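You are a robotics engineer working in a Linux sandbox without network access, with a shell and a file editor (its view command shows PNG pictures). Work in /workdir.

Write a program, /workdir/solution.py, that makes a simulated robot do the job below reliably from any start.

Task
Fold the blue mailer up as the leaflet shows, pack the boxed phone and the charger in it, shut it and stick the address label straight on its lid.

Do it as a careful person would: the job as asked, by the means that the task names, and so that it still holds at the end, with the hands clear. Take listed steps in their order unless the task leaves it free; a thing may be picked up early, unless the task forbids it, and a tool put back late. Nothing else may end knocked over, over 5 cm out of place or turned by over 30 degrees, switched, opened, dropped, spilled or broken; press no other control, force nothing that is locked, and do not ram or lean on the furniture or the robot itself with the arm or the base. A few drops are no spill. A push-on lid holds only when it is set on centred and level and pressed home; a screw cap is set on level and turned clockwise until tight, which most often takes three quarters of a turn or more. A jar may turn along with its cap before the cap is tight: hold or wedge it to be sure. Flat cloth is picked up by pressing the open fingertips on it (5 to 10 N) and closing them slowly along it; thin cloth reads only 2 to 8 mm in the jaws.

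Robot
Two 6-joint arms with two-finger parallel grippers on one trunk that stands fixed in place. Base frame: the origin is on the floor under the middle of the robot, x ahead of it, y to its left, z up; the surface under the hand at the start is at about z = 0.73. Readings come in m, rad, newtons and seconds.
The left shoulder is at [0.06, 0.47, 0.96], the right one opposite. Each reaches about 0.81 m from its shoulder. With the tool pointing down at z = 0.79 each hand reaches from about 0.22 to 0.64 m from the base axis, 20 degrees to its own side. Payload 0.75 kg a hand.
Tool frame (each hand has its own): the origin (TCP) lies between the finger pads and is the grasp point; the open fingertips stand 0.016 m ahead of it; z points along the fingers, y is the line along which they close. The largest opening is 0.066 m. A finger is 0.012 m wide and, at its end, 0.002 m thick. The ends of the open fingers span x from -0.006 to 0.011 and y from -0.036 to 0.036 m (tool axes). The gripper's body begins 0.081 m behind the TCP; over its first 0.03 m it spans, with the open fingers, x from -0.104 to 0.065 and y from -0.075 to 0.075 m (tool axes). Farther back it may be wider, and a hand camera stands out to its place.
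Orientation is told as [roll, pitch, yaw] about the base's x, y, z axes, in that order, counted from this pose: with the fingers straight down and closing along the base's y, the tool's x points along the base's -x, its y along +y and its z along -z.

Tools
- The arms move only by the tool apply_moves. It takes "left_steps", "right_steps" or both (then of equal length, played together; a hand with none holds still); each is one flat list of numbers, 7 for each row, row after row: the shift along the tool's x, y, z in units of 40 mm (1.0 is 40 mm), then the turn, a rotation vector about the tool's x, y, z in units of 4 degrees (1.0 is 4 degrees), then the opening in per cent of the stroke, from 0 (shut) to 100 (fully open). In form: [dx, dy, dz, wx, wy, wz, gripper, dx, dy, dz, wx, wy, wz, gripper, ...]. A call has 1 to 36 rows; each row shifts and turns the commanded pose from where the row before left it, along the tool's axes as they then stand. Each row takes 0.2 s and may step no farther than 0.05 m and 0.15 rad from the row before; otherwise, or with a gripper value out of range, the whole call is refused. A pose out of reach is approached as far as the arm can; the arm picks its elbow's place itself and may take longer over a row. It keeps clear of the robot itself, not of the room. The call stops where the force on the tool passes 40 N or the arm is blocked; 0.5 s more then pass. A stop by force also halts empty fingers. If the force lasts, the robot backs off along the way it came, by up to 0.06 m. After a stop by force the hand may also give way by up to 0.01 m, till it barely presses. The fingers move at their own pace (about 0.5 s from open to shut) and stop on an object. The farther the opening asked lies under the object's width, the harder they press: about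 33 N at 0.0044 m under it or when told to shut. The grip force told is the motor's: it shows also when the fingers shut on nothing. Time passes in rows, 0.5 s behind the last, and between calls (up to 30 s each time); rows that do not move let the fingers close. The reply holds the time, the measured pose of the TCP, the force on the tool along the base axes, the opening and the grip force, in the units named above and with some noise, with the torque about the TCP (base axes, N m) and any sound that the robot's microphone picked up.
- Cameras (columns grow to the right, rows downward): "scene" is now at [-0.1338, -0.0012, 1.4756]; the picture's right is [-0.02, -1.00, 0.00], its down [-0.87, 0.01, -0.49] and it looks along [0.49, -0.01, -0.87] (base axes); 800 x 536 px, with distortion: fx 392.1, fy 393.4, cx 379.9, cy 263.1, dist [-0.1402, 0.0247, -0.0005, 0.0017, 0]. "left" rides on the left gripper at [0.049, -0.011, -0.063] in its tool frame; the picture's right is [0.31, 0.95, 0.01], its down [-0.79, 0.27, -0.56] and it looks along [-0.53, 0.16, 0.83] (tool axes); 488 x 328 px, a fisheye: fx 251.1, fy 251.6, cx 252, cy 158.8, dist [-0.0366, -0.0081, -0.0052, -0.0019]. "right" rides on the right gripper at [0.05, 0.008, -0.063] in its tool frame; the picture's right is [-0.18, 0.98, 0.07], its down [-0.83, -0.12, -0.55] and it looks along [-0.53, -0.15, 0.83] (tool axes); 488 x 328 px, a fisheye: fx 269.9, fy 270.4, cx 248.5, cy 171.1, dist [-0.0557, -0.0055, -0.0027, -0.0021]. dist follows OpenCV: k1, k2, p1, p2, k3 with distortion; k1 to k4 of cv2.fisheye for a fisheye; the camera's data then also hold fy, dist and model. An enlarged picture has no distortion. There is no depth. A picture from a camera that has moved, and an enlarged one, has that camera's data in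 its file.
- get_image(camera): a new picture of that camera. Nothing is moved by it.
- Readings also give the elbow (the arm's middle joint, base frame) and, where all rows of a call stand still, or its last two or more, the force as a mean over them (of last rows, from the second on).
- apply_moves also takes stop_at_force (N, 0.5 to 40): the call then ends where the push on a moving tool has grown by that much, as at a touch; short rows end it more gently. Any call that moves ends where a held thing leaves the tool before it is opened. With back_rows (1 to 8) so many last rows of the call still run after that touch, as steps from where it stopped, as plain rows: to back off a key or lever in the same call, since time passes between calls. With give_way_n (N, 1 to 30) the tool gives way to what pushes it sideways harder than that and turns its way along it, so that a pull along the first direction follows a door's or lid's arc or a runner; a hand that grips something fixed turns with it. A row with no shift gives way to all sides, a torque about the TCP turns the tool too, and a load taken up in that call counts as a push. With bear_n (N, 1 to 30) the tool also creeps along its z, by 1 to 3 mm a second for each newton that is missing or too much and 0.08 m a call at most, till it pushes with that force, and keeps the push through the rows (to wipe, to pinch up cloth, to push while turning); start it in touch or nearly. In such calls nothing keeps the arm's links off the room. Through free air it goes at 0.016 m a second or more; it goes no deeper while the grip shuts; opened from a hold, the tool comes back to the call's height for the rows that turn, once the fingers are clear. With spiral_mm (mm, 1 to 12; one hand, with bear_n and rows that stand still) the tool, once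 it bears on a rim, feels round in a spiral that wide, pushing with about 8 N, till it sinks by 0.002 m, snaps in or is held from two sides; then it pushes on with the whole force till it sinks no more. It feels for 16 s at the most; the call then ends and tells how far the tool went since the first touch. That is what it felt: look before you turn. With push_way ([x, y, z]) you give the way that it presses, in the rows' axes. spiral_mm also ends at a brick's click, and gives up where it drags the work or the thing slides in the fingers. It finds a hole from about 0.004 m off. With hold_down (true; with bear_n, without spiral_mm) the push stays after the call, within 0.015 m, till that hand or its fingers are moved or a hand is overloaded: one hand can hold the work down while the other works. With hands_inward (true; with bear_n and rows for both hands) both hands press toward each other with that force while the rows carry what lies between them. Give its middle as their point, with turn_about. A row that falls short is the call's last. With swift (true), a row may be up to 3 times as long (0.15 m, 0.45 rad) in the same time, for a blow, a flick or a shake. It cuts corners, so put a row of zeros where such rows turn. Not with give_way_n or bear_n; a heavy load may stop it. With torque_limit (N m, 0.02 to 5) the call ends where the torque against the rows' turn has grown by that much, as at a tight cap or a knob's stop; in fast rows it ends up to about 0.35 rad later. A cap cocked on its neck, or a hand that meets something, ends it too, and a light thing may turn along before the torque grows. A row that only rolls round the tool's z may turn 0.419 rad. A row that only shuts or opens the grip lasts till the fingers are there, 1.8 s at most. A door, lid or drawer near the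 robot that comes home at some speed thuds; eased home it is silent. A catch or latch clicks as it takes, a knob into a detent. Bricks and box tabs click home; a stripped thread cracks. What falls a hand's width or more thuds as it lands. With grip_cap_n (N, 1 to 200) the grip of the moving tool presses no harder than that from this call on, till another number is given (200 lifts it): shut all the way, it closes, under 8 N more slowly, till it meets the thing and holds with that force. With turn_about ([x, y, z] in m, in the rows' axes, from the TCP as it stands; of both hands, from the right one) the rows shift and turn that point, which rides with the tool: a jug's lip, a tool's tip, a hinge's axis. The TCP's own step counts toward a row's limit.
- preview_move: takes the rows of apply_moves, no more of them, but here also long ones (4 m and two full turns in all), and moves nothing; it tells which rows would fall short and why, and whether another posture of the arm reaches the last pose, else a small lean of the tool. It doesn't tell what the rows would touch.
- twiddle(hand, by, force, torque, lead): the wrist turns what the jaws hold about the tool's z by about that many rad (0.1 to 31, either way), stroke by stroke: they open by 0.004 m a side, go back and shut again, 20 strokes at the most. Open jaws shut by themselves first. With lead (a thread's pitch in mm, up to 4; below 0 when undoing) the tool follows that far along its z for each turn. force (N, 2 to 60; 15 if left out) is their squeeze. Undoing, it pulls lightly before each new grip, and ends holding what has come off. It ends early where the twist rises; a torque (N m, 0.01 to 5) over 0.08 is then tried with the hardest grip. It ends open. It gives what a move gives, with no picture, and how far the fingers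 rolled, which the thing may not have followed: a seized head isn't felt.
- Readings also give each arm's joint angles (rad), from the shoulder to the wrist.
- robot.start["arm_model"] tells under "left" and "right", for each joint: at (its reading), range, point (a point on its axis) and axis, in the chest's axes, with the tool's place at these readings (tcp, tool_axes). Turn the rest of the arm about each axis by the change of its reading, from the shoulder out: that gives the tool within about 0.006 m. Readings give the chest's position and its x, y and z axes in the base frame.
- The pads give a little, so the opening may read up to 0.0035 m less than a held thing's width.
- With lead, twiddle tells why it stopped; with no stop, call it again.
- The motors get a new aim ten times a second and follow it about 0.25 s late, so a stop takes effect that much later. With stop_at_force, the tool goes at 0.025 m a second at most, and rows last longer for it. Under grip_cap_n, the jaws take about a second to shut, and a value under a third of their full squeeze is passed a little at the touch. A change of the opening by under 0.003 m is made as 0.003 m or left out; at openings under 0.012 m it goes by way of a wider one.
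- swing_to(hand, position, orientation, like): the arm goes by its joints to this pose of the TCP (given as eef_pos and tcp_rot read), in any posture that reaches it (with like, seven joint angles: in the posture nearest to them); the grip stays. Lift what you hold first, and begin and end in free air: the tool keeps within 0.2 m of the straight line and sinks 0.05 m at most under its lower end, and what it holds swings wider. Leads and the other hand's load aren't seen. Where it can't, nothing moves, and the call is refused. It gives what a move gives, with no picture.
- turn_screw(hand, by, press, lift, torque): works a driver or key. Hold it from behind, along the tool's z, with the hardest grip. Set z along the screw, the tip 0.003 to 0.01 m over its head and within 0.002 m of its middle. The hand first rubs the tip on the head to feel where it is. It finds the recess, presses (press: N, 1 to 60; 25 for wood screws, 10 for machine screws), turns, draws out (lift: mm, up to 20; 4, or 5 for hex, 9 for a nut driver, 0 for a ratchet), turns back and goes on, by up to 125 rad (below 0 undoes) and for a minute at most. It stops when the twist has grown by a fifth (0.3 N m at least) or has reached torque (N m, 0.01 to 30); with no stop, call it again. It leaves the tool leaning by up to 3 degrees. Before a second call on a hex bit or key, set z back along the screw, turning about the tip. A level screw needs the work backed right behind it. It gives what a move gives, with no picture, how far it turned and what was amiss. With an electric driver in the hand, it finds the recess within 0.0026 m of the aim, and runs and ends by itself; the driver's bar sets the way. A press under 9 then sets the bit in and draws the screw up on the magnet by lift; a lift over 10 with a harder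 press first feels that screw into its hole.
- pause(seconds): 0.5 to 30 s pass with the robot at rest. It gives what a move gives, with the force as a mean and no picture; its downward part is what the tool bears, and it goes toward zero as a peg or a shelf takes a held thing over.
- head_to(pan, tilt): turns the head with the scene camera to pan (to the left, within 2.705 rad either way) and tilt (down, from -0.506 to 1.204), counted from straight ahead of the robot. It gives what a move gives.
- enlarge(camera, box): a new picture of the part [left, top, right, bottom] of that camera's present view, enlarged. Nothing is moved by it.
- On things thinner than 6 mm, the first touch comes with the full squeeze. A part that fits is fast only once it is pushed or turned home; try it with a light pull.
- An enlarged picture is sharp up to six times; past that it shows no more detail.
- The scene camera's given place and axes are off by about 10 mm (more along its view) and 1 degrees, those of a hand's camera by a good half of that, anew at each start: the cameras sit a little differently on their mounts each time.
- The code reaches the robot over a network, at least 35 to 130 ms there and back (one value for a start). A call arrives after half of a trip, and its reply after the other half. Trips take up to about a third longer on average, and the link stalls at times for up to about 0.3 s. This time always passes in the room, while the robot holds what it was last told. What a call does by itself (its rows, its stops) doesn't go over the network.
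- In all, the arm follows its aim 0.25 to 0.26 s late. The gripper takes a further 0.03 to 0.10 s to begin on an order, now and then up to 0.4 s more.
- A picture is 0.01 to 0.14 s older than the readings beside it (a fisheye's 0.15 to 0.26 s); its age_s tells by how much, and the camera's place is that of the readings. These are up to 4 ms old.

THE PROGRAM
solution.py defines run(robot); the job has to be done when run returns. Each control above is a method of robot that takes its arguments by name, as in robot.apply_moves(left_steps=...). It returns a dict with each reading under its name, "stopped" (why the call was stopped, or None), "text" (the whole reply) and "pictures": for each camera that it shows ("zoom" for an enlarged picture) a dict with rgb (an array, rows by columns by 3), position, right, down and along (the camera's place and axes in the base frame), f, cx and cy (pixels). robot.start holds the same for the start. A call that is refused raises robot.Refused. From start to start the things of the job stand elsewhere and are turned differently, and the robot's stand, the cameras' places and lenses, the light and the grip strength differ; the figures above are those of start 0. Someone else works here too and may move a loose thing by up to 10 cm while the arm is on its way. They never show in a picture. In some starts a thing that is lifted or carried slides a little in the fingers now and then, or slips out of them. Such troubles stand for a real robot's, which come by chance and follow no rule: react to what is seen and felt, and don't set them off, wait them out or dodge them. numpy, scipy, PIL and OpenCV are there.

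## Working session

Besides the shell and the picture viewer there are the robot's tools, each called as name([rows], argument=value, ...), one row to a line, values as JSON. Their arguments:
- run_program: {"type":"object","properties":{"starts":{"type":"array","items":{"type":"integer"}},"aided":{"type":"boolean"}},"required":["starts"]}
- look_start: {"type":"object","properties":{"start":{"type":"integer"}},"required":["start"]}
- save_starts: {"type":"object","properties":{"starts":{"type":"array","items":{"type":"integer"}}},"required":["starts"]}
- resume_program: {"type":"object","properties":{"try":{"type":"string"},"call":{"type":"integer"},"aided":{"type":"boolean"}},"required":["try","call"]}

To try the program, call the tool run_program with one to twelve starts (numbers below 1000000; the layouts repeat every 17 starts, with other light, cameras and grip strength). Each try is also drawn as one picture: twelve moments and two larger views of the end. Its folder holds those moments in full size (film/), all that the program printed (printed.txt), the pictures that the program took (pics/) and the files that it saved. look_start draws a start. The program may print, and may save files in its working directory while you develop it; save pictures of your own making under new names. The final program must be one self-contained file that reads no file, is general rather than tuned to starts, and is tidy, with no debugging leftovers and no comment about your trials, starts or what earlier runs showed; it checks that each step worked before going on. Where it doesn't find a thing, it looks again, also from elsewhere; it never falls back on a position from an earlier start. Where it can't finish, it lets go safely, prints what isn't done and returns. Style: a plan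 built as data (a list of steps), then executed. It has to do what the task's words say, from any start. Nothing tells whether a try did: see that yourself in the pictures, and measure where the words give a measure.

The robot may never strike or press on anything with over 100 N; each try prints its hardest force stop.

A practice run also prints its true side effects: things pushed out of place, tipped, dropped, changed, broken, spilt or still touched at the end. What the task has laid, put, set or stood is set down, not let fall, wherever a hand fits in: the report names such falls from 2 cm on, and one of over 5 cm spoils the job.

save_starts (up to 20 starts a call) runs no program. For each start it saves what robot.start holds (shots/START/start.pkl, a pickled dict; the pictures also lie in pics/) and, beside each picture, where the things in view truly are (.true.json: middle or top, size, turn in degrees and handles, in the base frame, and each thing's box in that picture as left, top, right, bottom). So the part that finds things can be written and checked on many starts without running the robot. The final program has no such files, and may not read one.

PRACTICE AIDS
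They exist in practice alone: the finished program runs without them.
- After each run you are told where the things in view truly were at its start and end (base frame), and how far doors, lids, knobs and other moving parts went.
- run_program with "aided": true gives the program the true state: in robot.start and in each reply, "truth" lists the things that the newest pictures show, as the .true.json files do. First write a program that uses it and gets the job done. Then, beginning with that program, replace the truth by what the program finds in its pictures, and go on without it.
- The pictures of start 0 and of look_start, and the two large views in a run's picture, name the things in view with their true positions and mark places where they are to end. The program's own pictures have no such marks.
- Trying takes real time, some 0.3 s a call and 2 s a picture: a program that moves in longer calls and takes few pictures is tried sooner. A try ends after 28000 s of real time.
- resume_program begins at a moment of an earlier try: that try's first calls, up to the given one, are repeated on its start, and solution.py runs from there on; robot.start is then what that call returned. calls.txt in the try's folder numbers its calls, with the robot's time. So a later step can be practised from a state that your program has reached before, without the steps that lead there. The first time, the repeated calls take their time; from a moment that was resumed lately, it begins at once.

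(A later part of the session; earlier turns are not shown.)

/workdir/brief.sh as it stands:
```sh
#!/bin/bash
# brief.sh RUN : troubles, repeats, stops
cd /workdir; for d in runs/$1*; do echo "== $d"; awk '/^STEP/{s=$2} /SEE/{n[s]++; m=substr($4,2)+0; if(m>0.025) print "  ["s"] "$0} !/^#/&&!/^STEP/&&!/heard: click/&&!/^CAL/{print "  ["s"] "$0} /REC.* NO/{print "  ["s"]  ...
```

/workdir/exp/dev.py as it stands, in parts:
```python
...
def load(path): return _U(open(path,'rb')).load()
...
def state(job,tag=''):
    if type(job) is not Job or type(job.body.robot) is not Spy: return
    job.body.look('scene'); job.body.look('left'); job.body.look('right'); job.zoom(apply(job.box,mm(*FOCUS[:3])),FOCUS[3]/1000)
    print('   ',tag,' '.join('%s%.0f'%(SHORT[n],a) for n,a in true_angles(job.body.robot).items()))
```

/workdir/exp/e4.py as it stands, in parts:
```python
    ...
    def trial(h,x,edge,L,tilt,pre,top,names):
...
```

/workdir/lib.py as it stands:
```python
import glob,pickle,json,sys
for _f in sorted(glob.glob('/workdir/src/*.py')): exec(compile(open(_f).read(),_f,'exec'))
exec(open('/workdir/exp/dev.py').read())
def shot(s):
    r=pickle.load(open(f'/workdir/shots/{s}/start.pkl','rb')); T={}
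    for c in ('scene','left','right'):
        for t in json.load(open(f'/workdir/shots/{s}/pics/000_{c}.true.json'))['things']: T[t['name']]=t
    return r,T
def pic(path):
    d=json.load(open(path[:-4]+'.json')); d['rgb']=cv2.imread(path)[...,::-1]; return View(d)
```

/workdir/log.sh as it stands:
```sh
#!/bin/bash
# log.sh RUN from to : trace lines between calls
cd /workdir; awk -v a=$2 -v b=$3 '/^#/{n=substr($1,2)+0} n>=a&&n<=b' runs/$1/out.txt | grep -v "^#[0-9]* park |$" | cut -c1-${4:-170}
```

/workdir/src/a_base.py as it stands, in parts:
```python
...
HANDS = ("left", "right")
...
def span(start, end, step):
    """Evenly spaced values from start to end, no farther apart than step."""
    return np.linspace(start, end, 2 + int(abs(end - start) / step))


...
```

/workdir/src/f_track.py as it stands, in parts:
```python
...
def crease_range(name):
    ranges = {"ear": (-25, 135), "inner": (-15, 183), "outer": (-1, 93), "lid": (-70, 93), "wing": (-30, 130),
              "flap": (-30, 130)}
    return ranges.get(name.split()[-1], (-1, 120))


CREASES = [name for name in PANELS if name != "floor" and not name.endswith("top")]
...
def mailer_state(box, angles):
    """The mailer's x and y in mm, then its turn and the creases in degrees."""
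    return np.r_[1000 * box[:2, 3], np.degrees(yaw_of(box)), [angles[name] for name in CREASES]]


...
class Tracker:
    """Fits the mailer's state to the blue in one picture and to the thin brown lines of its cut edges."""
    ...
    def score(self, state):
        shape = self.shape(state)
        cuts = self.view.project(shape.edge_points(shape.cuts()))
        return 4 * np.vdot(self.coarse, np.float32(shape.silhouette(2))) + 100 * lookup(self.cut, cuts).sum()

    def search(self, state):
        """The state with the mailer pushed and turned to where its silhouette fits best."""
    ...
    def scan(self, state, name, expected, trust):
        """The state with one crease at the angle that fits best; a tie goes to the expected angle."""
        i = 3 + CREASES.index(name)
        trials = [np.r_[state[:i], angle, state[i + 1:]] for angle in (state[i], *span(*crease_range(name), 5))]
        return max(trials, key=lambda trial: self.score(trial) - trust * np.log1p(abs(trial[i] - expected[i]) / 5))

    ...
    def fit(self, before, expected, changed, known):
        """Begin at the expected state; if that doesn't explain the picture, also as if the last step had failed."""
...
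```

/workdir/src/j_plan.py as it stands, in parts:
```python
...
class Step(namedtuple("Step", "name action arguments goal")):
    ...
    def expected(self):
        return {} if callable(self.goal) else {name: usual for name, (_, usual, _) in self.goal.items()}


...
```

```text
truly, at the end (base frame, m): blue mailer middle [0.335, 0.134, 0.732], turned -83.0 degrees; charger middle [0.336, 0.137, 0.759], turned 96.0 degrees; address label middle [0.34, 0.117, 0.791], turned -82.0 degrees; blue mailer left wall top middle [0.325, 0.224, 0.791], turned to 87.1 degrees (shut 90.0, open 0.0); blue mailer right wall top middle [0.346, 0.045, 0.791], turned to 90.4 degrees (shut 90.0, open 0.0); blue mailer left outer wall middle [0.325, 0.227, 0.762], turned to 89.5 degrees (shut 90.0, open 0.0); blue mailer right outer wall middle [0.346, 0.041, 0.762], turned to 89.5 degrees (shut 90.0, open 0.0); blue mailer left front ear middle [0.296, 0.221, 0.76], turned to 89.4 degrees (shut 90.0, open 0.0); blue mailer right front ear middle [0.316, 0.041, 0.76], turned to 89.5 degrees (shut 90.0, open 0.0); blue mailer left inner wall middle [0.325, 0.22, 0.763], turned to 92.2 degrees (shut 90.0, open 0.0); blue mailer left lid wing middle [0.327, 0.216, 0.767], turned to 90.2 degrees (shut 90.0, open 0.0); blue mailer right inner wall middle [0.345, 0.048, 0.762], turned to 88.9 degrees (shut 90.0, open 0.0); blue mailer right lid wing middle [0.346, 0.053, 0.767], turned to 89.8 degrees (shut 90.0, open 0.0); label feeder middle [0.469, -0.233, 0.768], turned -114.0 degrees; blue mailer lid middle [0.336, 0.134, 0.789], turned to 91.4 degrees (shut 90.0, open 0.0); blue mailer front wall middle [0.284, 0.128, 0.761], turned to 89.3 degrees (shut 90.0, open 0.0)
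truly, parts that move: blue mailer back wall turns from 90 (shut) to 0 (open) degrees: -0 at the start, -0 to 105.4 on the way, 91.2 at the end; blue mailer right back ear turns from 90 (shut) to 0 (open) degrees: 0 at the start, -1.2 to 166.7 on the way, 89.5 at the end; blue mailer lid turns from 90 (shut) to 0 (open) degrees: -0 at the start, -72.1 to 91.5 on the way, 91.4 at the end; blue mailer right lid wing turns from 90 (shut) to 0 (open) degrees: 0 at the start, -0.5 to 155.1 on the way, 89.8 at the end; blue mailer right outer wall turns from 90 (shut) to 0 (open) degrees: -0 at the start, -0 to 90.5 on the way, 89.5 at the end; blue mailer right wall top turns from 90 (shut) to 0 (open) degrees: -0 at the start, -0 to 97.1 on the way, 90.4 at the end; blue mailer tuck flap turns from 90 (shut) to 0 (open) degrees: -0 at the start, -0 to 137.5 on the way, 88.1 at the end; blue mailer left back ear turns from 90 (shut) to 0 (open) degrees: 0 at the start, -6.7 to 168.3 on the way, 89.5 at the end

start 64: the program ran to its end; ended at 1226 s after 448 calls; force stops 0; side effects: none; picture: runs/085_start64/film.png
truly, at the start (base frame, m): blue mailer middle [0.332, -0.087, 0.721], turned -96.0 degrees; boxed phone middle [0.537, 0.073, 0.728], turned 178.0 degrees; blue mailer inside top [0.336, -0.087, 0.723], turned -96.0 degrees; charger middle [0.268, 0.262, 0.729], turned -77.0 degrees; address label middle [0.458, -0.444, 0.795], turned -106.0 degrees; blue mailer left wall top middle [0.348, 0.068, 0.721], turned to -0.0 degrees (shut 90.0, open 0.0); blue mailer left outer wall middle [0.345, 0.036, 0.721], turned to -0.0 degrees (shut 90.0, open 0.0); blue mailer left inner wall middle [0.352, 0.1, 0.721], turned to -0.0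 degrees (shut 90.0, open 0.0); label feeder middle [0.502, -0.456, 0.757], turned -106.0 degrees; blue mailer left back ear middle [0.423, 0.017, 0.721], turned to 0.0 degrees (shut 90.0, open 0.0); blue mailer left front ear middle [0.265, 0.033, 0.721], turned to -0.0 degrees (shut 90.0, open 0.0); blue mailer right back ear middle [0.4, -0.207, 0.721], turned to 0.0 degrees (shut 90.0, open 0.0); blue mailer right inner wall middle [0.313, -0.274, 0.721], turned to -0.0 degrees (shut 90.0, open 0.0); blue mailer right lid wing middle [0.481, -0.206, 0.721], turned to 0.0 degrees (shut 90.0, open 0.0); blue mailer right wall top middle [0.316, -0.242, 0.721], turned to -0.0 degrees (shut 90.0, open 0.0); blue mailer right outer wall middle [0.32, -0.209, 0.721], turned to -0.0 degrees (shut 90.0, open 0.0)
truly, at the end (base frame, m): blue mailer middle [0.348, -0.023, 0.721], turned -85.0 degrees; charger middle [0.347, -0.018, 0.749], turned -85.0 degrees; address label middle [0.352, -0.041, 0.78], turned -83.0 degrees; blue mailer right wall top middle [0.356, -0.113, 0.781], turned to 90.1 degrees (shut 90.0, open 0.0); blue mailer left wall top middle [0.34, 0.067, 0.781], turned to 87.7 degrees (shut 90.0, open 0.0); blue mailer right outer wall middle [0.356, -0.116, 0.751], turned to 89.5 degrees (shut 90.0, open 0.0); blue mailer left outer wall middle [0.34, 0.07, 0.751], turned to 89.5 degrees (shut 90.0, open 0.0); blue mailer right front ear middle [0.326, -0.116, 0.75], turned to 89.4 degrees (shut 90.0, open 0.0); blue mailer left front ear middle [0.311, 0.064, 0.75], turned to 89.4 degrees (shut 90.0, open 0.0); blue mailer right inner wall middle [0.355, -0.109, 0.752], turned to 89.2 degrees (shut 90.0, open 0.0); blue mailer right lid wing middle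 [0.356, -0.105, 0.757], turned to 89.0 degrees (shut 90.0, open 0.0); blue mailer left inner wall middle [0.341, 0.063, 0.752], turned to 91.6 degrees (shut 90.0, open 0.0); blue mailer left lid wing middle [0.342, 0.058, 0.757], turned to 91.5 degrees (shut 90.0, open 0.0); blue mailer right back ear middle [0.384, -0.111, 0.749], turned to 89.5 degrees (shut 90.0, open 0.0); blue mailer lid middle [0.348, -0.023, 0.778], turned to 91.5 degrees (shut 90.0, open 0.0); blue mailer front wall middle [0.296, -0.028, 0.751], turned to 89.3 degrees (shut 90.0, open 0.0)
truly, parts that move: blue mailer left wall top turns from 90 (shut) to 0 (open) degrees: -0 at the start, -0 to 99.2 on the way, 87.7 at the end; blue mailer left outer wall turns from 90 (shut) to 0 (open) degrees: -0 at the start, -0.4 to 90.5 on the way, 89.5 at the end; blue mailer left inner wall turns from 90 (shut) to 0 (open) degrees: -0 at the start, -0 to 110.4 on the way, 91.6 at the end; blue mailer left back ear turns from 90 (shut) to 0 (open) degrees: 0 at the start, -6.1 to 164.1 on the way, 89.5 at the end; blue mailer left front ear turns from 90 (shut) to 0 (open) degrees: -0 at the start, -22.7 to 171.9 on the way, 89.4 at the end; blue mailer right back ear turns from 90 (shut) to 0 (open) degrees: 0 at the start, -1.2 to 167.5 on the way, 89.5 at the end; blue mailer right inner wall turns from 90 (shut) to 0 (open) degrees: -0 at the start, -0 to 110.8 on the way, 89.2 at the end; blue mailer right lid wing turns from 90 (shut) to 0 (open) degrees: 0 at the start, 0 to 151.6 on the way, 89 at the end

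start 35: the program ran to its end; ended at 1240 s after 459 calls; force stops 0; side effects: none; picture: runs/085_start35/film.png
truly, at the start (base frame, m): blue mailer middle [0.324, -0.037, 0.734], turned -94.0 degrees; boxed phone middle [0.395, 0.352, 0.741], turned -53.0 degrees; blue mailer inside top [0.328, -0.037, 0.736], turned -94.0 degrees; charger middle [0.27, 0.309, 0.742], turned -124.0 degrees; address label middle [0.507, -0.308, 0.808], turned -49.0 degrees; blue mailer left inner wall middle [0.336, 0.151, 0.734], turned to -0.0 degrees (shut 90.0, open 0.0); blue mailer left wall top middle [0.334, 0.119, 0.734], turned to -0.0 degrees (shut 90.0, open 0.0); blue mailer left outer wall middle [0.332, 0.086, 0.734], turned to -0.0 degrees (shut 90.0, open 0.0); blue mailer left back ear middle [0.411, 0.071, 0.734], turned to 0.0 degrees (shut 90.0, open 0.0); blue mailer left front ear middle [0.252, 0.081, 0.734], turned to -0.0 degrees (shut 90.0, open 0.0); blue mailer left lid wing middle [0.491, 0.057, 0.734], turned to 0.0 degrees (shut 90.0, open 0.0); blue mailer right outer wall middle [0.317, -0.159, 0.734], turned to -0.0 degrees (shut 90.0, open 0.0); blue mailer right wall top middle [0.314, -0.192, 0.734], turned to -0.0 degrees (shut 90.0, open 0.0); blue mailer right back ear middle [0.397, -0.154, 0.734], turned to 0.0 degrees (shut 90.0, open 0.0); blue mailer right inner wall middle [0.312, -0.224, 0.734], turned to -0.0 degrees (shut 90.0, open 0.0); blue mailer right front ear middle [0.238, -0.144, 0.734], turned to -0.0 degrees (shut 90.0, open 0.0)
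truly, at the end (base frame, m): blue mailer middle [0.337, 0.084, 0.734], turned -82.0 degrees; charger middle [0.336, 0.086, 0.762], turned 98.0 degrees; address label middle [0.341, 0.066, 0.793], turned -79.0 degrees; blue mailer right wall top middle [0.35, -0.005, 0.794], turned to 89.0 degrees (shut 90.0, open 0.0); blue mailer left wall top middle [0.324, 0.173, 0.794], turned to 83.5 degrees (shut 90.0, open 0.0); blue mailer right outer wall middle [0.35, -0.009, 0.764], turned to 89.5 degrees (shut 90.0, open 0.0); blue mailer left outer wall middle [0.324, 0.177, 0.764], turned to 89.6 degrees (shut 90.0, open 0.0); blue mailer right front ear middle [0.321, -0.009, 0.763], turned to 89.7 degrees (shut 90.0, open 0.0); blue mailer left front ear middle [0.295, 0.169, 0.763], turned to 89.4 degrees (shut 90.0, open 0.0); blue mailer right inner wall middle [0.349, -0.001, 0.765], turned to 90.3 degrees (shut 90.0, open 0.0); blue mailer right lid wing middle [0.35, 0.003, 0.77], turned to 89.7 degrees (shut 90.0, open 0.0); blue mailer left inner wall middle [0.325, 0.17, 0.766], turned to 95.8 degrees (shut 90.0, open 0.0); blue mailer left lid wing middle [0.327, 0.165, 0.77], turned to 89.8 degrees (shut 90.0, open 0.0); blue mailer lid middle [0.337, 0.084, 0.791], turned to 91.4 degrees (shut 90.0, open 0.0); blue mailer tuck flap middle [0.289, 0.077, 0.763], turned to 88.1 degrees (shut 90.0, open 0.0); blue mailer front wall middle [0.286, 0.077, 0.764], turned to 89.3 degrees (shut 90.0, open 0.0)
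truly, parts that move: blue mailer left inner wall turns from 90 (shut) to 0 (open) degrees: -0 at the start, -0 to 110.6 on the way, 95.8 at the end; blue mailer left wall top turns from 90 (shut) to 0 (open) degrees: -0 at the start, -0 to 99.5 on the way, 83.5 at the end; blue mailer left outer wall turns from 90 (shut) to 0 (open) degrees: -0 at the start, -0.1 to 90.4 on the way, 89.6 at the end; blue mailer left back ear turns from 90 (shut) to 0 (open) degrees: 0 at the start, -7.3 to 165.9 on the way, 89.5 at the end; blue mailer left front ear turns from 90 (shut) to 0 (open) degrees: -0 at the start, -18.5 to 167.4 on the way, 89.4 at the end; blue mailer left lid wing turns from 90 (shut) to 0 (open) degrees: 0 at the start, -16.2 to 155.1 on the way, 89.8 at the end; blue mailer right outer wall turns from 90 (shut) to 0 (open) degrees: -0 at the start, -0 to 90.4 on the way, 89.5 at the end; blue mailer right wall top turns from 90 (shut) to 0 (open) degrees: -0 at the start, -0 to 94.8 on the way, 89 at the end

start 83: the program ran to its end; ended at 1301 s after 473 calls; force stops 0; side effects: none; picture: runs/085_start83/film.png
truly, at the start (base frame, m): blue mailer middle [0.374, -0.041, 0.73], turned -78.0 degrees; boxed phone middle [0.52, 0.188, 0.737], turned -27.0 degrees; blue mailer inside top [0.378, -0.041, 0.732], turned -78.0 degrees; charger middle [0.252, 0.354, 0.738], turned -23.0 degrees; address label middle [0.468, -0.375, 0.804], turned -114.0 degrees; blue mailer right front ear middle [0.319, -0.168, 0.73], turned to -0.0 degrees (shut 90.0, open 0.0); blue mailer left inner wall middle [0.335, 0.142, 0.73], turned to -0.0 degrees (shut 90.0, open 0.0); blue mailer right outer wall middle [0.399, -0.162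, 0.73], turned to -0.0 degrees (shut 90.0, open 0.0); blue mailer left wall top middle [0.342, 0.111, 0.73], turned to -0.0 degrees (shut 90.0, open 0.0); blue mailer right wall top middle [0.406, -0.194, 0.73], turned to -0.0 degrees (shut 90.0, open 0.0); blue mailer front wall middle [0.295, -0.058, 0.73], turned to 0.0 degrees (shut 90.0, open 0.0); blue mailer left outer wall middle [0.349, 0.079, 0.73], turned to -0.0 degrees (shut 90.0, open 0.0); blue mailer right inner wall middle [0.413, -0.225, 0.73], turned to -0.0 degrees (shut 90.0, open 0.0); blue mailer left front ear middle [0.273, 0.052, 0.73], turned to -0.0 degrees (shut 90.0, open 0.0); blue mailer left back ear middle [0.429, 0.085, 0.73], turned to 0.0 degrees (shut 90.0, open 0.0); blue mailer right back ear middle [0.475, -0.135, 0.73], turned to 0.0 degrees (shut 90.0, open 0.0)
truly, at the end (base frame, m): blue mailer middle [0.346, 0.035, 0.73], turned -88.0 degrees; charger middle [0.349, 0.034, 0.758], turned -91.0 degrees; address label middle [0.34, 0.016, 0.788], turned -87.0 degrees; blue mailer left wall top middle [0.342, 0.125, 0.79], turned to 83.0 degrees (shut 90.0, open 0.0); blue mailer right wall top middle [0.349, -0.055, 0.789], turned to 92.8 degrees (shut 90.0, open 0.0); blue mailer left outer wall middle [0.342, 0.129, 0.76], turned to 89.6 degrees (shut 90.0, open 0.0); blue mailer right outer wall middle [0.349, -0.058, 0.76], turned to 89.5 degrees (shut 90.0, open 0.0); blue mailer right front ear middle [0.32, -0.056, 0.759], turned to 89.4 degrees (shut 90.0, open 0.0); blue mailer left front ear middle [0.313, 0.124, 0.759], turned to 89.4 degrees (shut 90.0, open 0.0); blue mailer left inner wall middle [0.342, 0.122, 0.761], turned to 96.3 degrees (shut 90.0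, open 0.0); blue mailer right lid wing middle [0.35, -0.047, 0.766], turned to 89.0 degrees (shut 90.0, open 0.0); blue mailer right inner wall middle [0.349, -0.051, 0.76], turned to 86.5 degrees (shut 90.0, open 0.0); blue mailer left lid wing middle [0.344, 0.116, 0.766], turned to 93.0 degrees (shut 90.0, open 0.0); grey lead middle [0.361, 0.418, 0.731]; blue mailer lid middle [0.346, 0.035, 0.787], turned to 91.5 degrees (shut 90.0, open 0.0); blue mailer front wall middle [0.294, 0.033, 0.76], turned to 89.3 degrees (shut 90.0, open 0.0)
truly, parts that move: blue mailer right front ear turns from 90 (shut) to 0 (open) degrees: -0 at the start, -16.6 to 165.3 on the way, 89.4 at the end; blue mailer left inner wall turns from 90 (shut) to 0 (open) degrees: -0 at the start, -0 to 110.8 on the way, 96.3 at the end; blue mailer right outer wall turns from 90 (shut) to 0 (open) degrees: -0 at the start, -0 to 90.4 on the way, 89.5 at the end; blue mailer left wall top turns from 90 (shut) to 0 (open) degrees: -0 at the start, -0 to 98.9 on the way, 83 at the end; blue mailer right wall top turns from 90 (shut) to 0 (open) degrees: -0 at the start, -0 to 94.5 on the way, 92.8 at the end; blue mailer front wall turns from 90 (shut) to 0 (open) degrees: 0 at the start, 0 to 142.2 on the way, 89.3 at the end; blue mailer left outer wall turns from 90 (shut) to 0 (open) degrees: -0 at the start, -0.1 to 90.1 on the way, 89.6 at the end; blue mailer right inner wall turns from 90 (shut) to 0 (open) degrees: -0 at the start, -0 to 111.1 on the way, 86.5 at the end

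start 81: the program ran to its end; ended at 1241 s after 447 calls; force stops 0; side effects: none; picture: runs/085_start81/film.png
truly, at the start (base frame, m): blue mailer middle [0.332, -0.087, 0.721], turned -96.0 degrees; boxed phone middle [0.537, 0.073, 0.728], turned 178.0 degrees; blue mailer inside top [0.336, -0.087, 0.723], turned -96.0 degrees; charger middle [0.268, 0.262, 0.729], turned -77.0 degrees; address label middle [0.458, -0.444, 0.795], turned -106.0 degrees; blue mailer left wall top middle [0.348, 0.068, 0.721], turned to -0.0 degrees (shut 90.0, open 0.0); blue mailer left inner wall middle [0.352, 0.1, 0.721], turned to -0.0 degrees (shut 90.0, open 0.0); blue mailer right back ear middle [0.4, -0.207, 0.721], turned to 0.0 degrees (shut 90.0, open 0.0); blue mailer right outer wall middle [0.32, -0.209, 0.721], turned to -0.0 degrees (shut 90.0, open 0.0); blue mailer left outer wall middle [0.345, 0.036, 0.721], turned to -0.0 degrees (shut 90.0, open 0.0); blue mailer right wall top middle [0.316, -0.242, 0.721], turned to -0.0 degrees (shut 90.0, open 0.0); blue mailer right inner wall middle [0.313, -0.274, 0.721], turned to -0.0 degrees (shut 90.0, open 0.0); blue mailer left front ear middle [0.265, 0.033, 0.721], turned to -0.0 degrees (shut 90.0, open 0.0); blue mailer left back ear middle [0.423, 0.017, 0.721], turned to 0.0 degrees (shut 90.0, open 0.0); blue mailer right lid wing middle [0.481, -0.206, 0.721], turned to 0.0 degrees (shut 90.0, open 0.0); blue mailer back wall middle [0.413, -0.095, 0.721], turned to -0.0 degrees (shut 90.0, open 0.0)
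truly, at the end (base frame, m): blue mailer middle [0.361, -0.027, 0.721], turned -88.0 degrees; charger middle [0.361, -0.02, 0.749], turned -89.0 degrees; address label middle [0.358, -0.047, 0.78], turned -86.0 degrees; blue mailer right wall top middle [0.364, -0.117, 0.781], turned to 89.1 degrees (shut 90.0, open 0.0); blue mailer left wall top middle [0.358, 0.063, 0.78], turned to 93.8 degrees (shut 90.0, open 0.0); blue mailer left outer wall middle [0.357, 0.067, 0.751], turned to 89.5 degrees (shut 90.0, open 0.0); blue mailer right outer wall middle [0.364, -0.12, 0.751], turned to 89.5 degrees (shut 90.0, open 0.0); blue mailer left front ear middle [0.328, 0.062, 0.75], turned to 89.4 degrees (shut 90.0, open 0.0); blue mailer right front ear middle [0.334, -0.118, 0.75], turned to 89.4 degrees (shut 90.0, open 0.0); blue mailer right inner wall middle [0.364, -0.113, 0.752], turned to 90.2 degrees (shut 90.0, open 0.0); blue mailer right lid wing middle [0.365, -0.109, 0.757], turned to 89.0 degrees (shut 90.0, open 0.0); blue mailer left lid wing middle [0.359, 0.055, 0.757], turned to 89.8 degrees (shut 90.0, open 0.0); blue mailer left inner wall middle [0.358, 0.06, 0.751], turned to 85.5 degrees (shut 90.0, open 0.0); blue mailer lid middle [0.361, -0.027, 0.778], turned to 91.5 degrees (shut 90.0, open 0.0); blue mailer front wall middle [0.309, -0.029, 0.751], turned to 89.3 degrees (shut 90.0, open 0.0); blue mailer tuck flap middle [0.312, -0.028, 0.75], turned to 88.1 degrees (shut 90.0, open 0.0)
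truly, parts that move: blue mailer left wall top turns from 90 (shut) to 0 (open) degrees: -0 at the start, -0 to 99.3 on the way, 93.8 at the end; blue mailer left inner wall turns from 90 (shut) to 0 (open) degrees: -0 at the start, -0 to 110.6 on the way, 85.5 at the end; blue mailer right back ear turns from 90 (shut) to 0 (open) degrees: 0 at the start, -1.3 to 162.1 on the way, 89.5 at the end; blue mailer right outer wall turns from 90 (shut) to 0 (open) degrees: -0 at the start, -0 to 90.5 on the way, 89.5 at the end; blue mailer left outer wall turns from 90 (shut) to 0 (open) degrees: -0 at the start, -0.1 to 90.4 on the way, 89.5 at the end; blue mailer right wall top turns from 90 (shut) to 0 (open) degrees: -0 at the start, -0 to 95.3 on the way, 89.1 at the end; blue mailer right inner wall turns from 90 (shut) to 0 (open) degrees: -0 at the start, -0 to 110.2 on the way, 90.2 at the end; blue mailer left front ear turns from 90 (shut) to 0 (open) degrees: -0 at the start, -18.6 to 168.3 on the way, 89.4 at the end
```

```bash
cd /workdir; ./brief.sh 085 170 | grep -v "held thing left\|REC.* NO" | head -80; grep -c "REC.* NO" runs/085*/out.txt
```

```text
== runs/085_start24
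  [23] END 24 call 453 t 1222
== runs/085_start27
  [20] fold the left wing: the right hand has no hold on the tuck flap
  [20] fold the left wing: the right hand has no hold on the tuck flap
  [20] fold the left wing: the right hand has no hold on the tuck flap
  [20] #419 SEE t1138 m0.028 box(325 141 y4.4) err(2 0 0.4) L1/-21 lw61/-3 | 
  [20] fold the left wing: the right hand has no hold on the tuck flap
  [20] Traceback (most recent call last):
  [20]   File "solution.py", line 2216, in run
  [20]     try: main(Spy(robot))
  [20]          ~~~~^^^^^^^^^^^^
  [20]   File "solution.py", line 2253, in main
  [20]     job.prepare(PREPARATION[1]); steps(job)
  [20]                                  ~~~~~^^^^^
  [20]   File "solution.py", line 2212, in steps
  [20]     save(job,k); print('STEP',k,s.name,'call',job.body.robot.n,'t',round(job.body.reply['t'])); job.carry_out(s,rest)
  [20]                                                                                                 ~~~~~~~~~~~~~^^^^^^^^
  [20]   File "solution.py", line 2067, in carry_out
  [20]     raise Trouble("it didn't work in four tries")
  [20] <run_path>.Trouble: it didn't work in four tries
== runs/085_start35
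  [23] END 24 call 459 t 1239
== runs/085_start38
  [16] pack the boxed phone: the boxed phone has been moved
  [23] END 24 call 450 t 1224
== runs/085_start39
  [] find the things and make room: the boxed phone has been moved
  [23] END 24 call 471 t 1295
== runs/085_start44
  [23] END 24 call 457 t 1238
== runs/085_start64
  [23] END 24 call 448 t 1225
== runs/085_start81
  [23] END 24 call 447 t 1240
== runs/085_start83
  [23] END 24 call 473 t 1300
== runs/085_start91
  [15]    STOP 314 stopped in row 14 (left hand): the force on the tool passed its limit at 40 N (the readings are from after the stop); the commanded pose is now the mea
  [15] roll and lock the left side wall: stopped in row 14 (left hand): the force on the tool passed its limit at 40 N (the readings are from after the stop)
  [16] pack the boxed phone: the boxed phone has been moved
  [23] END 24 call 465 t 1248
runs/085_start24/out.txt:0
runs/085_start27/out.txt:0
runs/085_start35/out.txt:0
runs/085_start38/out.txt:2
runs/085_start39/out.txt:1
runs/085_start44/out.txt:0
runs/085_start64/out.txt:0
runs/085_start81/out.txt:0
runs/085_start83/out.txt:0
runs/085_start91/out.txt:3
```

```bash
cd /workdir && grep -n "STEP 1[89]\|STEP 20" runs/085_start27/out.txt; ./log.sh 085_start27 352 402 160; echo; ./log.sh 085_start91 306 325; grep "REC" runs/085_start91/out.txt runs/085_start38/out.txt runs/085_start39/out.txt | cut -c14-150 | grep -B1 -A2 NO
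```

```text
348:STEP 18 fold the tuck flap call 373 t 1001
364:STEP 19 fold the right wing call 390 t 1060
371:STEP 20 fold the left wing call 397 t 1082
#352 pack L[1 2 18] e[2 2 0] F[0 0 0] g55.4 | ph(361 -13 746 y92 t0)
#353 pack L[1 2 18] e[2 2 0] F[-1 1 1] g59.5 | ph(361 -13 742 y92 t0)
#354 pack L[2 0 45] e[3 1 3] F[0 1 -3] g65.5 |
#355 pack L[-1 1 93] e[3 1 3] F[0 0 -4] g65.5 |
#357 SEE t969 m0.000 box(363 -12 y1.9) err(3 0 0.0) lfe90/89 rw-0/7 | 
#358 REC boxed scene yes s1.00 sh1.00 362 -12 y92.1 err(1 1 0.1) | 
STEP 17 pack the charger call 358 t 970
#359 close_in L[-16 434 57] e[1 1 2] F[1 1 2] g65.5 |
#360 REC charg left yes s0.66 sh0.80 329 422 y-34.0 err(-1 1 0.0) | 
#361 pick L[-19 436 26] e[0 1 2] F[1 0 2] g65.5 |
#362 pick L[-20 434 9] e[0 0 2] F[1 0 3] g65.5 |
#363 pick L[-20 434 9] e[0 0 2] F[1 0 1] g39.8 |
#364 pick L[-21 435 41] e[-2 0 1] F[0 1 -4] g39.8 | ch(328 420 772 y146 t0)
#365 pack L[1 1 93] e[3 1 3] F[-5 10 -1] g39.8 | ch(362 -12 821 y91 t0)
#366 pack L[1 0 49] e[2 0 2] F[0 0 1] g39.8 | ch(362 -12 777 y91 t0)
#367 pack L[1 1 30] e[2 1 3] F[2 -3 11] g39.8 | ch(362 -11 759 y92 t0)
#368 pack L[1 0 29] e[2 0 2] F[3 -3 2] g43.9 |
#369 pack L[1 1 55] e[2 1 4] F[1 -2 -3] g49.9 |
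#370 pack L[0 1 93] e[4 1 3] F[0 1 -4] g49.9 |
#372 SEE t1001 m0.001 box(363 -12 y1.9) err(3 0 0.0) rw-0/7 | 
#373 REC charg scene yes s0.95 sh0.98 364 -11 y92.0 err(2 0 0.0) | 
STEP 18 fold the tuck flap call 373 t 1001
#374 hold_side R[-7 -89 20] e[1 1 0] F[-3 -4 2] g26.4 |
#375 hold_side R[-6 -89 20] e[2 1 0] F[1 2 14] g8.4 | box(360 -12 732 y2 t0)
#376 carry R[-26 54 20] e[6 -5 0] F[-3 -10 14] g8.4 | box(333 129 732 y4 t0) ph(334 129 742 y94 t0) ch(335 129 759 y93 t0)
#378 SEE t1016 m0.000 box(335 129 y3.8) err(2 0 0.3) rw-0/8 | 
#379 release R[-8 -82 24] e[1 1 4] F[-1 -2 -2] g20.4 | box(328 133 732 y4 t0) ph(329 133 742 y94 t0) ch(330 133 759 y94 t0)
#380 release R[-23 -86 89] e[1 -3 1] F[2 3 -3] g20.4 |
#383 hold_flap L[131 57 167] e[0 0 1] F[-3 1 2] g36.7 |
#384 hold_flap L[132 57 167] e[2 0 1] F[-4 1 3] g1.9 |
#385 bend L[56 58 197] e[4 1 4] F[5 -1 7] g1.9 | B91 L-8 T7
#387 bend L[22 58 137] e[-2 1 -3] F[-2 0 4] g1.9 | T131 lw-6 box(327 135 732 y3 t0) ph(327 135 742 y93 t0) ch(328 135 759 y93 t0)
#389 bend L[20 58 167] e[0 1 -1] F[2 -3 0] g1.9 | T84 lw-3
#390 SEE t1060 m0.000 box(329 134 y3.9) err(2 -1 0.2) L-6/-9 T83/84 rw6/8 | 
STEP 19 fold the right wing call 390 t 1060
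#391 bend L[19 57 168] e[-1 0 0] F[3 -2 -1] g1.9 | T82 box(324 139 732 y4 t0) ph(324 138 742 y94 t0) ch(325 139 759 y94 t0)
#392 fold_wing R[73 -124 116] e[2 0 1] F[-5 -3 3] g0.0 |
#393 fold_wing R[32 -49 115] e[2 -2 0] F[-5 -6 2] g0.0 | rw148 box(322 141 732 y4 t0) ph(323 140 742 y94 t0)
#395 fold_wing R[8 -123 127] e[0 0 0] F[3 4 -3] g0.0 | rw86
#397 SEE t1082 m0.003 box(324 143 y4.3) err(2 2 0.3) L-0/-8 T31/82 rw84/86 | 
STEP 20 fold the left wing call 397 t 1082
#399 hold_flap R[36 -58 187] e[1 -1 0] F[-3 -4 1] g19.9 |
#400 hold_flap R[37 -57 188] e[2 0 0] F[-4 -4 2] g0.0 |
fold the left wing: the right hand has no hold on the tuck flap
#401 release L[26 50 169] e[0 2 1] F[-1 0 -4] g15.8 | L-14
#402 release L[18 118 170] e[0 0 0] F[3 -1 -5] g15.8 | L-19 T78

#307 roll_side L[-10 77 23] e[-2 -5 3] F[-1 -6 3] g18.4 | lo89 lt85 li81 ri91 box(370 -18 733 y-1 t0)
#308 roll_side L[-7 83 12] e[0 -7 1] F[-2 -3 7] g24.5 | lt87 li77
#309 roll_side L[-4 88 12] e[3 -2 0] F[1 -1 -3] g8.2 | lt69 li111 box(372 -19 734 y-2 t0)
   TEXT 310 heard: click
#310 roll_side L[-5 88 10] e[2 -2 -6] F[6 -9 12] g8.4 | lt81 li100 rt91
#311 roll_side L[-7 88 8] e[1 -2 -8] F[8 -10 12] g8.4 | lt83 li98 box(370 -19 733 y-1 t0)
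#312 release L[-2 85 18] e[4 -5 2] F[1 -2 -3] g24.3 |
#313 release L[-20 88 84] e[0 -2 -1] F[4 -5 -2] g24.3 |
   STOP 314 stopped in row 14 (left hand): the force on the tool passed its limit at 40 N (the readings are from after the stop); the commanded pose is now the measured o
#314 roll_side L[-9 85 63] e[1 -3 -17] F[2 -1 4] g6.8 | lt94 li85
roll and lock the left side wall: stopped in row 14 (left hand): the force on the tool passed its limit at 40 N (the readings are from after the stop)
#315 release L[-7 85 64] e[0 -2 2] F[1 -2 1] g21.1 | F89 box(369 -17 733 y-1 t0)
#316 release L[-18 92 131] e[-1 -1 -1] F[1 1 -3] g21.3 |
#317 release R[-8 -90 19] e[-1 1 0] F[-2 0 0] g22.4 | ri89
#318 release R[-24 -94 85] e[-1 -2 -2] F[2 3 -1] g22.4 |
#322 SEE t893 m0.002 box(368 -16 y-0.2) err(-2 1 0.1) lo90/90 li95/179 rw3/8 | 
STEP 16 pack the boxed phone call 322 t 894
#324 close_in L[135 227 52] e[0 2 -3] F[0 0 1] g65.5 |
#325 REC boxed left NO s0.39 sh0.65 506 212 y-26.9 err(-19 11 0.1) | 
t91/out.txt:#63 REC boxed scene yes s1.00 sh1.00 503 208 y-24.6 err(-3 0 0.4) | 
t91/out.txt:#325 REC boxed left NO s0.39 sh0.65 506 212 y-26.9 err(-19 11 0.1) | 
t91/out.txt:#328 REC boxed scene yes s0.93 sh1.00 522 202 y-26.9 err(-3 1 0.1) | 
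t91/out.txt:#329 REC boxed scene yes s0.99 sh1.00 522 202 y-26.9 err(-3 1 0.1) | 
t91/out.txt:#332 REC boxed scene NO s0.87 sh0.80 374 -3 y89.6 err(-151 -204 -63.4) | 
t91/out.txt:#335 REC boxed left yes s0.50 sh0.72 523 203 y-26.8 err(-2 2 0.2) | 
t91/out.txt:#341 REC boxed scene NO s0.55 sh0.32 362 -11 y96.1 err(-6 1 7.1) | 
t91/out.txt:#349 REC boxed scene yes s0.89 sh0.93 367 -10 y89.4 err(0 1 0.4) | 
t91/out.txt:#351 REC charg left yes s0.92 sh0.90 480 338 y-82.3 err(-1 0 0.7) | 
--
t38/out.txt:#53 REC charg scene yes s0.90 sh0.85 541 188 y76.6 err(8 3 -0.4) | 
t38/out.txt:#308 REC boxed left NO s0.29 sh0.25 548 402 y59.9 err(48 69 4.9) | 
t38/out.txt:#311 REC boxed scene yes s0.98 sh1.00 507 335 y55.1 err(7 2 0.1) | 
t38/out.txt:#312 REC boxed scene yes s1.00 sh1.00 507 335 y55.1 err(7 2 0.1) | 
t38/out.txt:#315 REC boxed scene NO s0.90 sh0.92 380 -8 y89.7 err(-120 -341 34.7) | 
t38/out.txt:#318 REC boxed left yes s0.47 sh0.68 506 336 y55.3 err(6 3 0.3) | 
t38/out.txt:#325 REC boxed scene yes s0.56 sh0.78 373 -24 y89.3 err(7 4 -0.7) | 
--
t39/out.txt:#40 REC charg scene yes s0.95 sh1.00 267 322 y-50.9 err(0 2 1.1) | 
t39/out.txt:#44 REC boxed left NO s0.18 sh0.28 409 449 y85.3 err(-35 71 5.3) |  ph(444 378 739 y-100 t0)
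t39/out.txt:#47 REC boxed scene yes s1.00 sh1.00 443 381 y80.6 err(-1 3 0.6) | 
t39/out.txt:#48 REC boxed scene yes s1.00 sh1.00 443 381 y80.6 err(-1 3 0.6) | 
```

```bash
cd /workdir && cat tr4.py; cat > tr6.py <<'EOF'
exec(open('/workdir/lib.py').read())
out=[]
for f in sys.argv[1:]:
    s=load('runs/'+f+'.pkl'); v=s['view']; v.rgb=np.float32(v.rgb); unk=np.unpackbits(s['unknown'])[:v.size.prod()].reshape(v.size[::-1])>0
    t=Tracker(v,s['box'][2,3],unk,unk); im=v.rgb.copy(); im2=im.copy(); im2[t.to_cut<2.5]=(255,0,0)
    out.append(np.uint8(np.clip(np.hstack([im,im2])*1.3,0,255)))
cv2.imwrite('/tmp/m.png',cv2.resize(np.vstack(out),None,fx=0.8,fy=0.8,interpolation=cv2.INTER_AREA)[...,::-1])
EOF
grep SEE runs/085_start27/out.txt | tail -6; python3 tr6.py 085_start27/see_397 085_start27/see_405
```

```text
exec(open('/workdir/lib.py').read())
def tracker_of(s):
    v=s['view']; v.rgb=np.float32(v.rgb); unk=np.unpackbits(s['unknown'])[:v.size.prod()].reshape(v.size[::-1])>0
    return Tracker(v,s['box'][2,3],unk,unk)
for d in sorted(glob.glob('runs/'+sys.argv[1]+'*')):
    L=open(d+'/out.txt').read(); m=re.search(r'STEP 18 .* call (\d+)',L)
    if not m: continue
    for f in sorted(glob.glob(d+'/see_*.pkl')):
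        if int(f[-7:-4])<=int(m[1]): continue
        s=load(f)
        if s['names']!=('flap',): continue
        t=tracker_of(s); known=dict.fromkeys(["front","back"]+[h+e for h in HANDS for e in (" front ear"," back ear")],90)
        out=''
        for ch in (('flap',),('lid','flap')):
            x=t.fit(s['before'],mailer_state(s['box'],s['angles']),ch,known); a=dict(zip(CREASES,x[3:]))
            out+=' | L%.0f T%.0f m%.3f sc%.0f'%(a['lid'],a['flap'],t.misfit(x),t.score(x))
        print(f[5:],'true',s['A'].get('lid'),s['A'].get('flap'),out)
#390 SEE t1060 m0.000 box(329 134 y3.9) err(2 -1 0.2) L-6/-9 T83/84 rw6/8 | 
#397 SEE t1082 m0.003 box(324 143 y4.3) err(2 2 0.3) L-0/-8 T31/82 rw84/86 | 
#406 SEE t1101 m0.008 box(325 141 y4.4) err(2 0 0.4) L0/-19 T19 lw-9/-3 | 
#413 SEE t1121 m0.010 box(325 141 y4.4) err(2 0 0.4) L1/-21 T16 lw-10/-3 | 
#419 SEE t1138 m0.028 box(325 141 y4.4) err(2 0 0.4) L1/-21 lw61/-3 | 
#425 SEE t1156 m0.008 box(325 141 y4.4) err(2 0 0.4) L1/-21 lw-10/-3 | Traceback (most recent call last):
  File "/workdir/tr6.py", line 4, in <module>
    s=load('runs/'+f+'.pkl'); v=s['view']; v.rgb=np.float32(v.rgb); unk=np.unpackbits(s['unknown'])[:v.size.prod()].reshape(v.size[::-1])>0
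  File "<string>", line 84, in load
FileNotFoundError: [Errno 2] No such file or directory: 'runs/085_start27/see_405.pkl'
```

```bash
cd /workdir && python3 tr6.py 085_start27/see_397 085_start27/see_406
```

```text
(no output)
```

View /tmp/m.png

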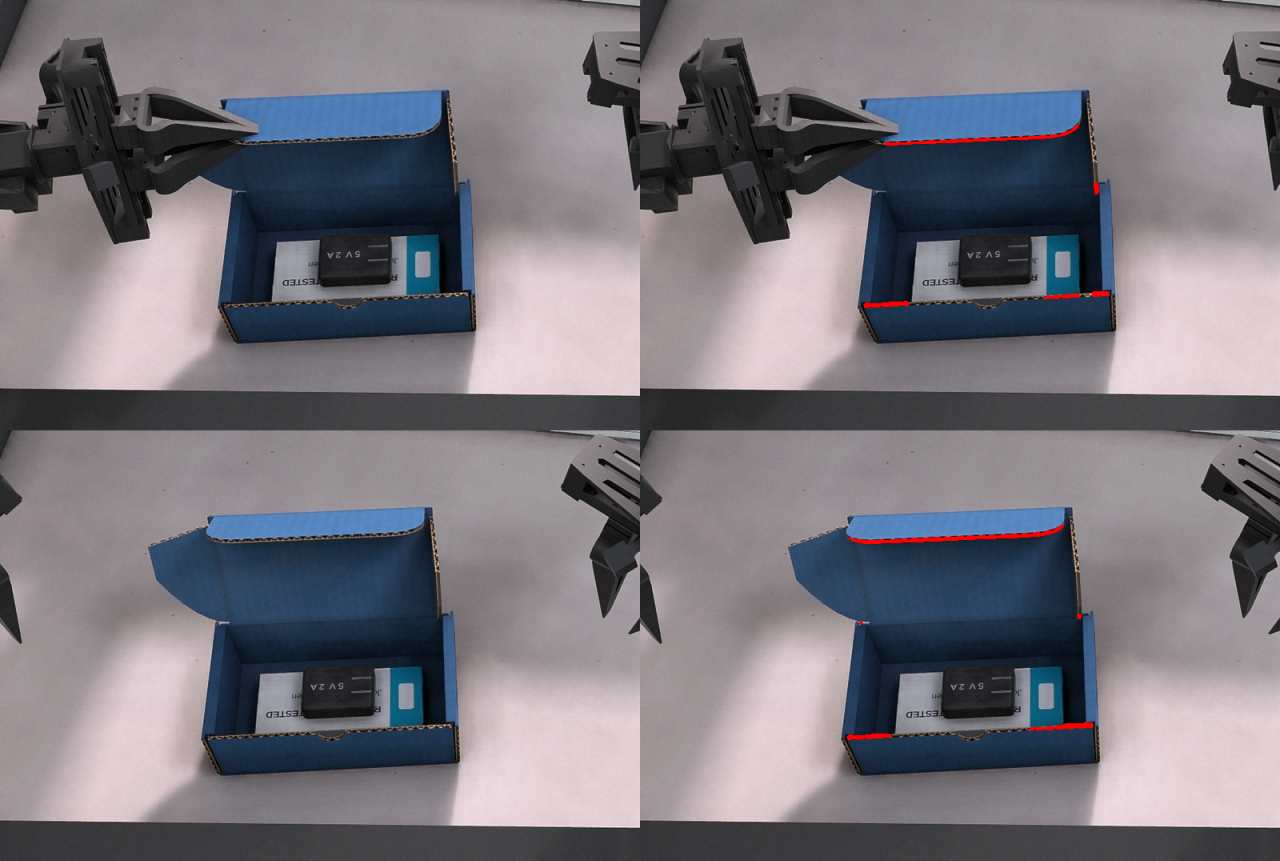

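```bash
cd /workdir && ./ed <<'EOF'
sub('f','''    def scan(self, state, name, expected, trust):
        """The state with one crease at the angle that fits best; a tie goes to the expected angle."""
        i = 3 + CREASES.index(name)
        trials = [np.r_[state[:i], angle, state[i + 1:]] for angle in (state[i], *span(*crease_range(name), 5))]
        return max(trials, key=lambda trial: self.score(trial) - trust * np.log1p(abs(trial[i] - expected[i]) / 5))
''','''    def scan(self, state, name, expected, trust):
        """The state with one crease at the angle that fits best; an open lid is tried together with its folded flap."""
        i = 3 + CREASES.index(name)
        ranges = [span(*crease_range(name), 5)]
        if name == "lid" and expected[i] < 45 < expected[i + 1]:
            ranges = [span(-40, 45, 4), span(50, 100, 5)]
        trials = [state] + [np.r_[state[:i], angles, state[i + len(angles):]] for angles in product(*ranges)]
        return max(trials, key=lambda trial: self.score(trial) - trust * np.log1p(abs(trial - expected)[3:] / 5).sum())
''')
EOF
cat > tr7.py <<'EOF'
exec(open('/workdir/lib.py').read())
def tracker_of(s):
    v=s['view']; v.rgb=np.float32(v.rgb); unk=np.unpackbits(s['unknown'])[:v.size.prod()].reshape(v.size[::-1])>0
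    return Tracker(v,s['box'][2,3],unk,unk)
for d in sorted(sum((glob.glob('runs/'+g+'*') for g in sys.argv[1].split(',')),[])):
    L=open(d+'/out.txt').read(); m=re.search(r'STEP 18 .* call (\d+)',L)
    if not m: continue
    out=d[5:]
    for f in sorted(glob.glob(d+'/see_*.pkl')):
        if int(f[-7:-4])<=int(m[1]): continue
        s=load(f)
        if s['angles']['flap']==0 or s['angles']['lid']>60: continue
        if s['angles']['flap']<45: s['angles']['flap']=75
        t=tracker_of(s); known=dict.fromkeys(["front","back"]+[h+e for h in HANDS for e in (" front ear"," back ear")],90)
        t0=time.time(); x=t.fit(s['before'],mailer_state(s['box'],s['angles']),s['names'],known); a=dict(zip(CREASES,x[3:]))
        out+=' | L%.0f/%.0f T%.0f/%.0f %.0fs'%(a['lid'],s['A'].get('lid',999),a['flap'],s['A'].get('flap',999),time.time()-t0)
    print(out)
EOF
python3 tr7.py 081,085
```

```text
081_start0 | L-4/-6 T81/82 1s | L-2/-5 T78/79 1s | L-2/-5 T80/82 1s
081_start18 | L2/1 T75/76 1s | L1/-1 T76/77 1s | L0/-2 T78/78 1s
081_start19 | L-9/-12 T87/88 1s | L-9/-13 T86/88 1s | L-9/-12 T86/87 1s | L-0/-4 T77/79 1s
081_start21 | L-4/-6 T81/82 1s | L-1/-7 T73/82 1s | L-1/-7 T75/83 1s
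081_start22 | L0/-1 T77/78 1s | L-0/-2 T76/77 1s | L-0/-2 T79/80 1s
081_start23 | L-3/-5 T80/81 1s | L-2/-5 T79/80 1s | L-2/-4 T81/82 1s
081_start25 | L-1/-3 T77/79 1s | L-1/-4 T77/79 1s | L-1/-4 T79/80 1s
081_start28 | L-1/-3 T78/79 1s | L-0/-2 T77/78 1s | L-1/-3 T80/81 1s
081_start30 | L-0/-2 T77/78 1s | L-0/-2 T77/78 1s | L-0/-2 T80/80 1s
081_start32 | L-3/-6 T81/82 1s | L-3/-6 T80/82 1s | L-3/-6 T82/83 5s
085_start24 | L-1/-4 T79/80 1s | L-1/-4 T78/79 1s | L-0/-3 T80/82 1s
085_start27 | L-6/-9 T83/84 1s | L-5/-8 T81/82 1s | L-15/-19 T76/999 1s | L-17/-21 T76/999 1s | L-17/-21 T75/999 1s | L-17/-21 T75/999 1s
085_start35 | L0/-4 T75/80 1s | L-0/-3 T78/79 1s | L-0/-3 T79/80 1s
085_start38 | L0/-2 T78/78 1s | L-1/-3 T79/80 1s | L-1/-4 T80/82 1s
085_start39 | L-3/-5 T81/82 1s | L-2/-5 T79/81 1s | L-2/-5 T79/82 1s
085_start44 | L-3/-5 T81/82 1s | L-1/-4 T79/80 1s | L-1/-3 T81/82 1s
085_start64 | L-3/-5 T79/81 1s | L-3/-6 T79/81 1s | L-1/-5 T79/84 1s
085_start81 | L-1/-4 T78/80 1s | L-2/-5 T79/81 1s | L-2/-5 T80/82 1s
085_start83 | L-5/-7 T83/84 1s | L-5/-8 T83/84 1s | L-2/-6 T81/82 1s
085_start91 | L-0/-3 T79/80 1s | L0/-3 T77/78 1s | L-0/-3 T78/80 1s
```

```bash
cd /workdir; ls runs/085_start24/film | head -20; ls pics | head; python3 - <<'EOF'
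import json
for t in json.load(open('/workdir/shots/24/pics/000_scene.true.json'))['things']:
    if 'mailer ' not in t['name'] or 'inside' in t['name']: print(t)
EOF
```

```text
00_0s.png
01_37s.png
02_86s.png
03_121s.png
04_183s.png
05_273s.png
06_409s.png
07_565s.png
08_797s.png
09_934s.png
10_1091s.png
11_1223s.png
a.png
b.png
dry.png
dry0.png
dry5.png
dry9.png
m.png
m2.png
starts0.png
starts1.png
{'name': 'blue mailer', 'centre': [0.326, -0.028, 0.729], 'size': [0.186, 0.103, 0.003], 'yaw': -94.0, 'tilt': 0, 'foot_top_z': [0.727, 0.73], 'box': [423, 246, 510, 307]}
{'name': 'boxed phone', 'centre': [0.386, 0.406, 0.736], 'size': [0.132, 0.056, 0.017], 'yaw': -134.0, 'tilt': 0, 'foot_top_z': [0.727, 0.744], 'box': [286, 190, 328, 237]}
{'name': 'blue mailer inside', 'top': [0.33, -0.028, 0.73], 'size': [0.142, 0.076], 'yaw': -94.0}
{'name': 'charger', 'centre': [0.543, 0.123, 0.736], 'size': [0.056, 0.04, 0.017], 'yaw': 65.0, 'tilt': 0, 'foot_top_z': [0.727, 0.744], 'box': [415, 183, 439, 203]}
{'name': 'address label', 'centre': [0.442, -0.308, 0.803], 'size': [0.056, 0.076, 0.0], 'yaw': -83.0, 'tilt': 0, 'foot_top_z': [0.802, 0.803], 'box': [585, 232, 612, 262]}
```

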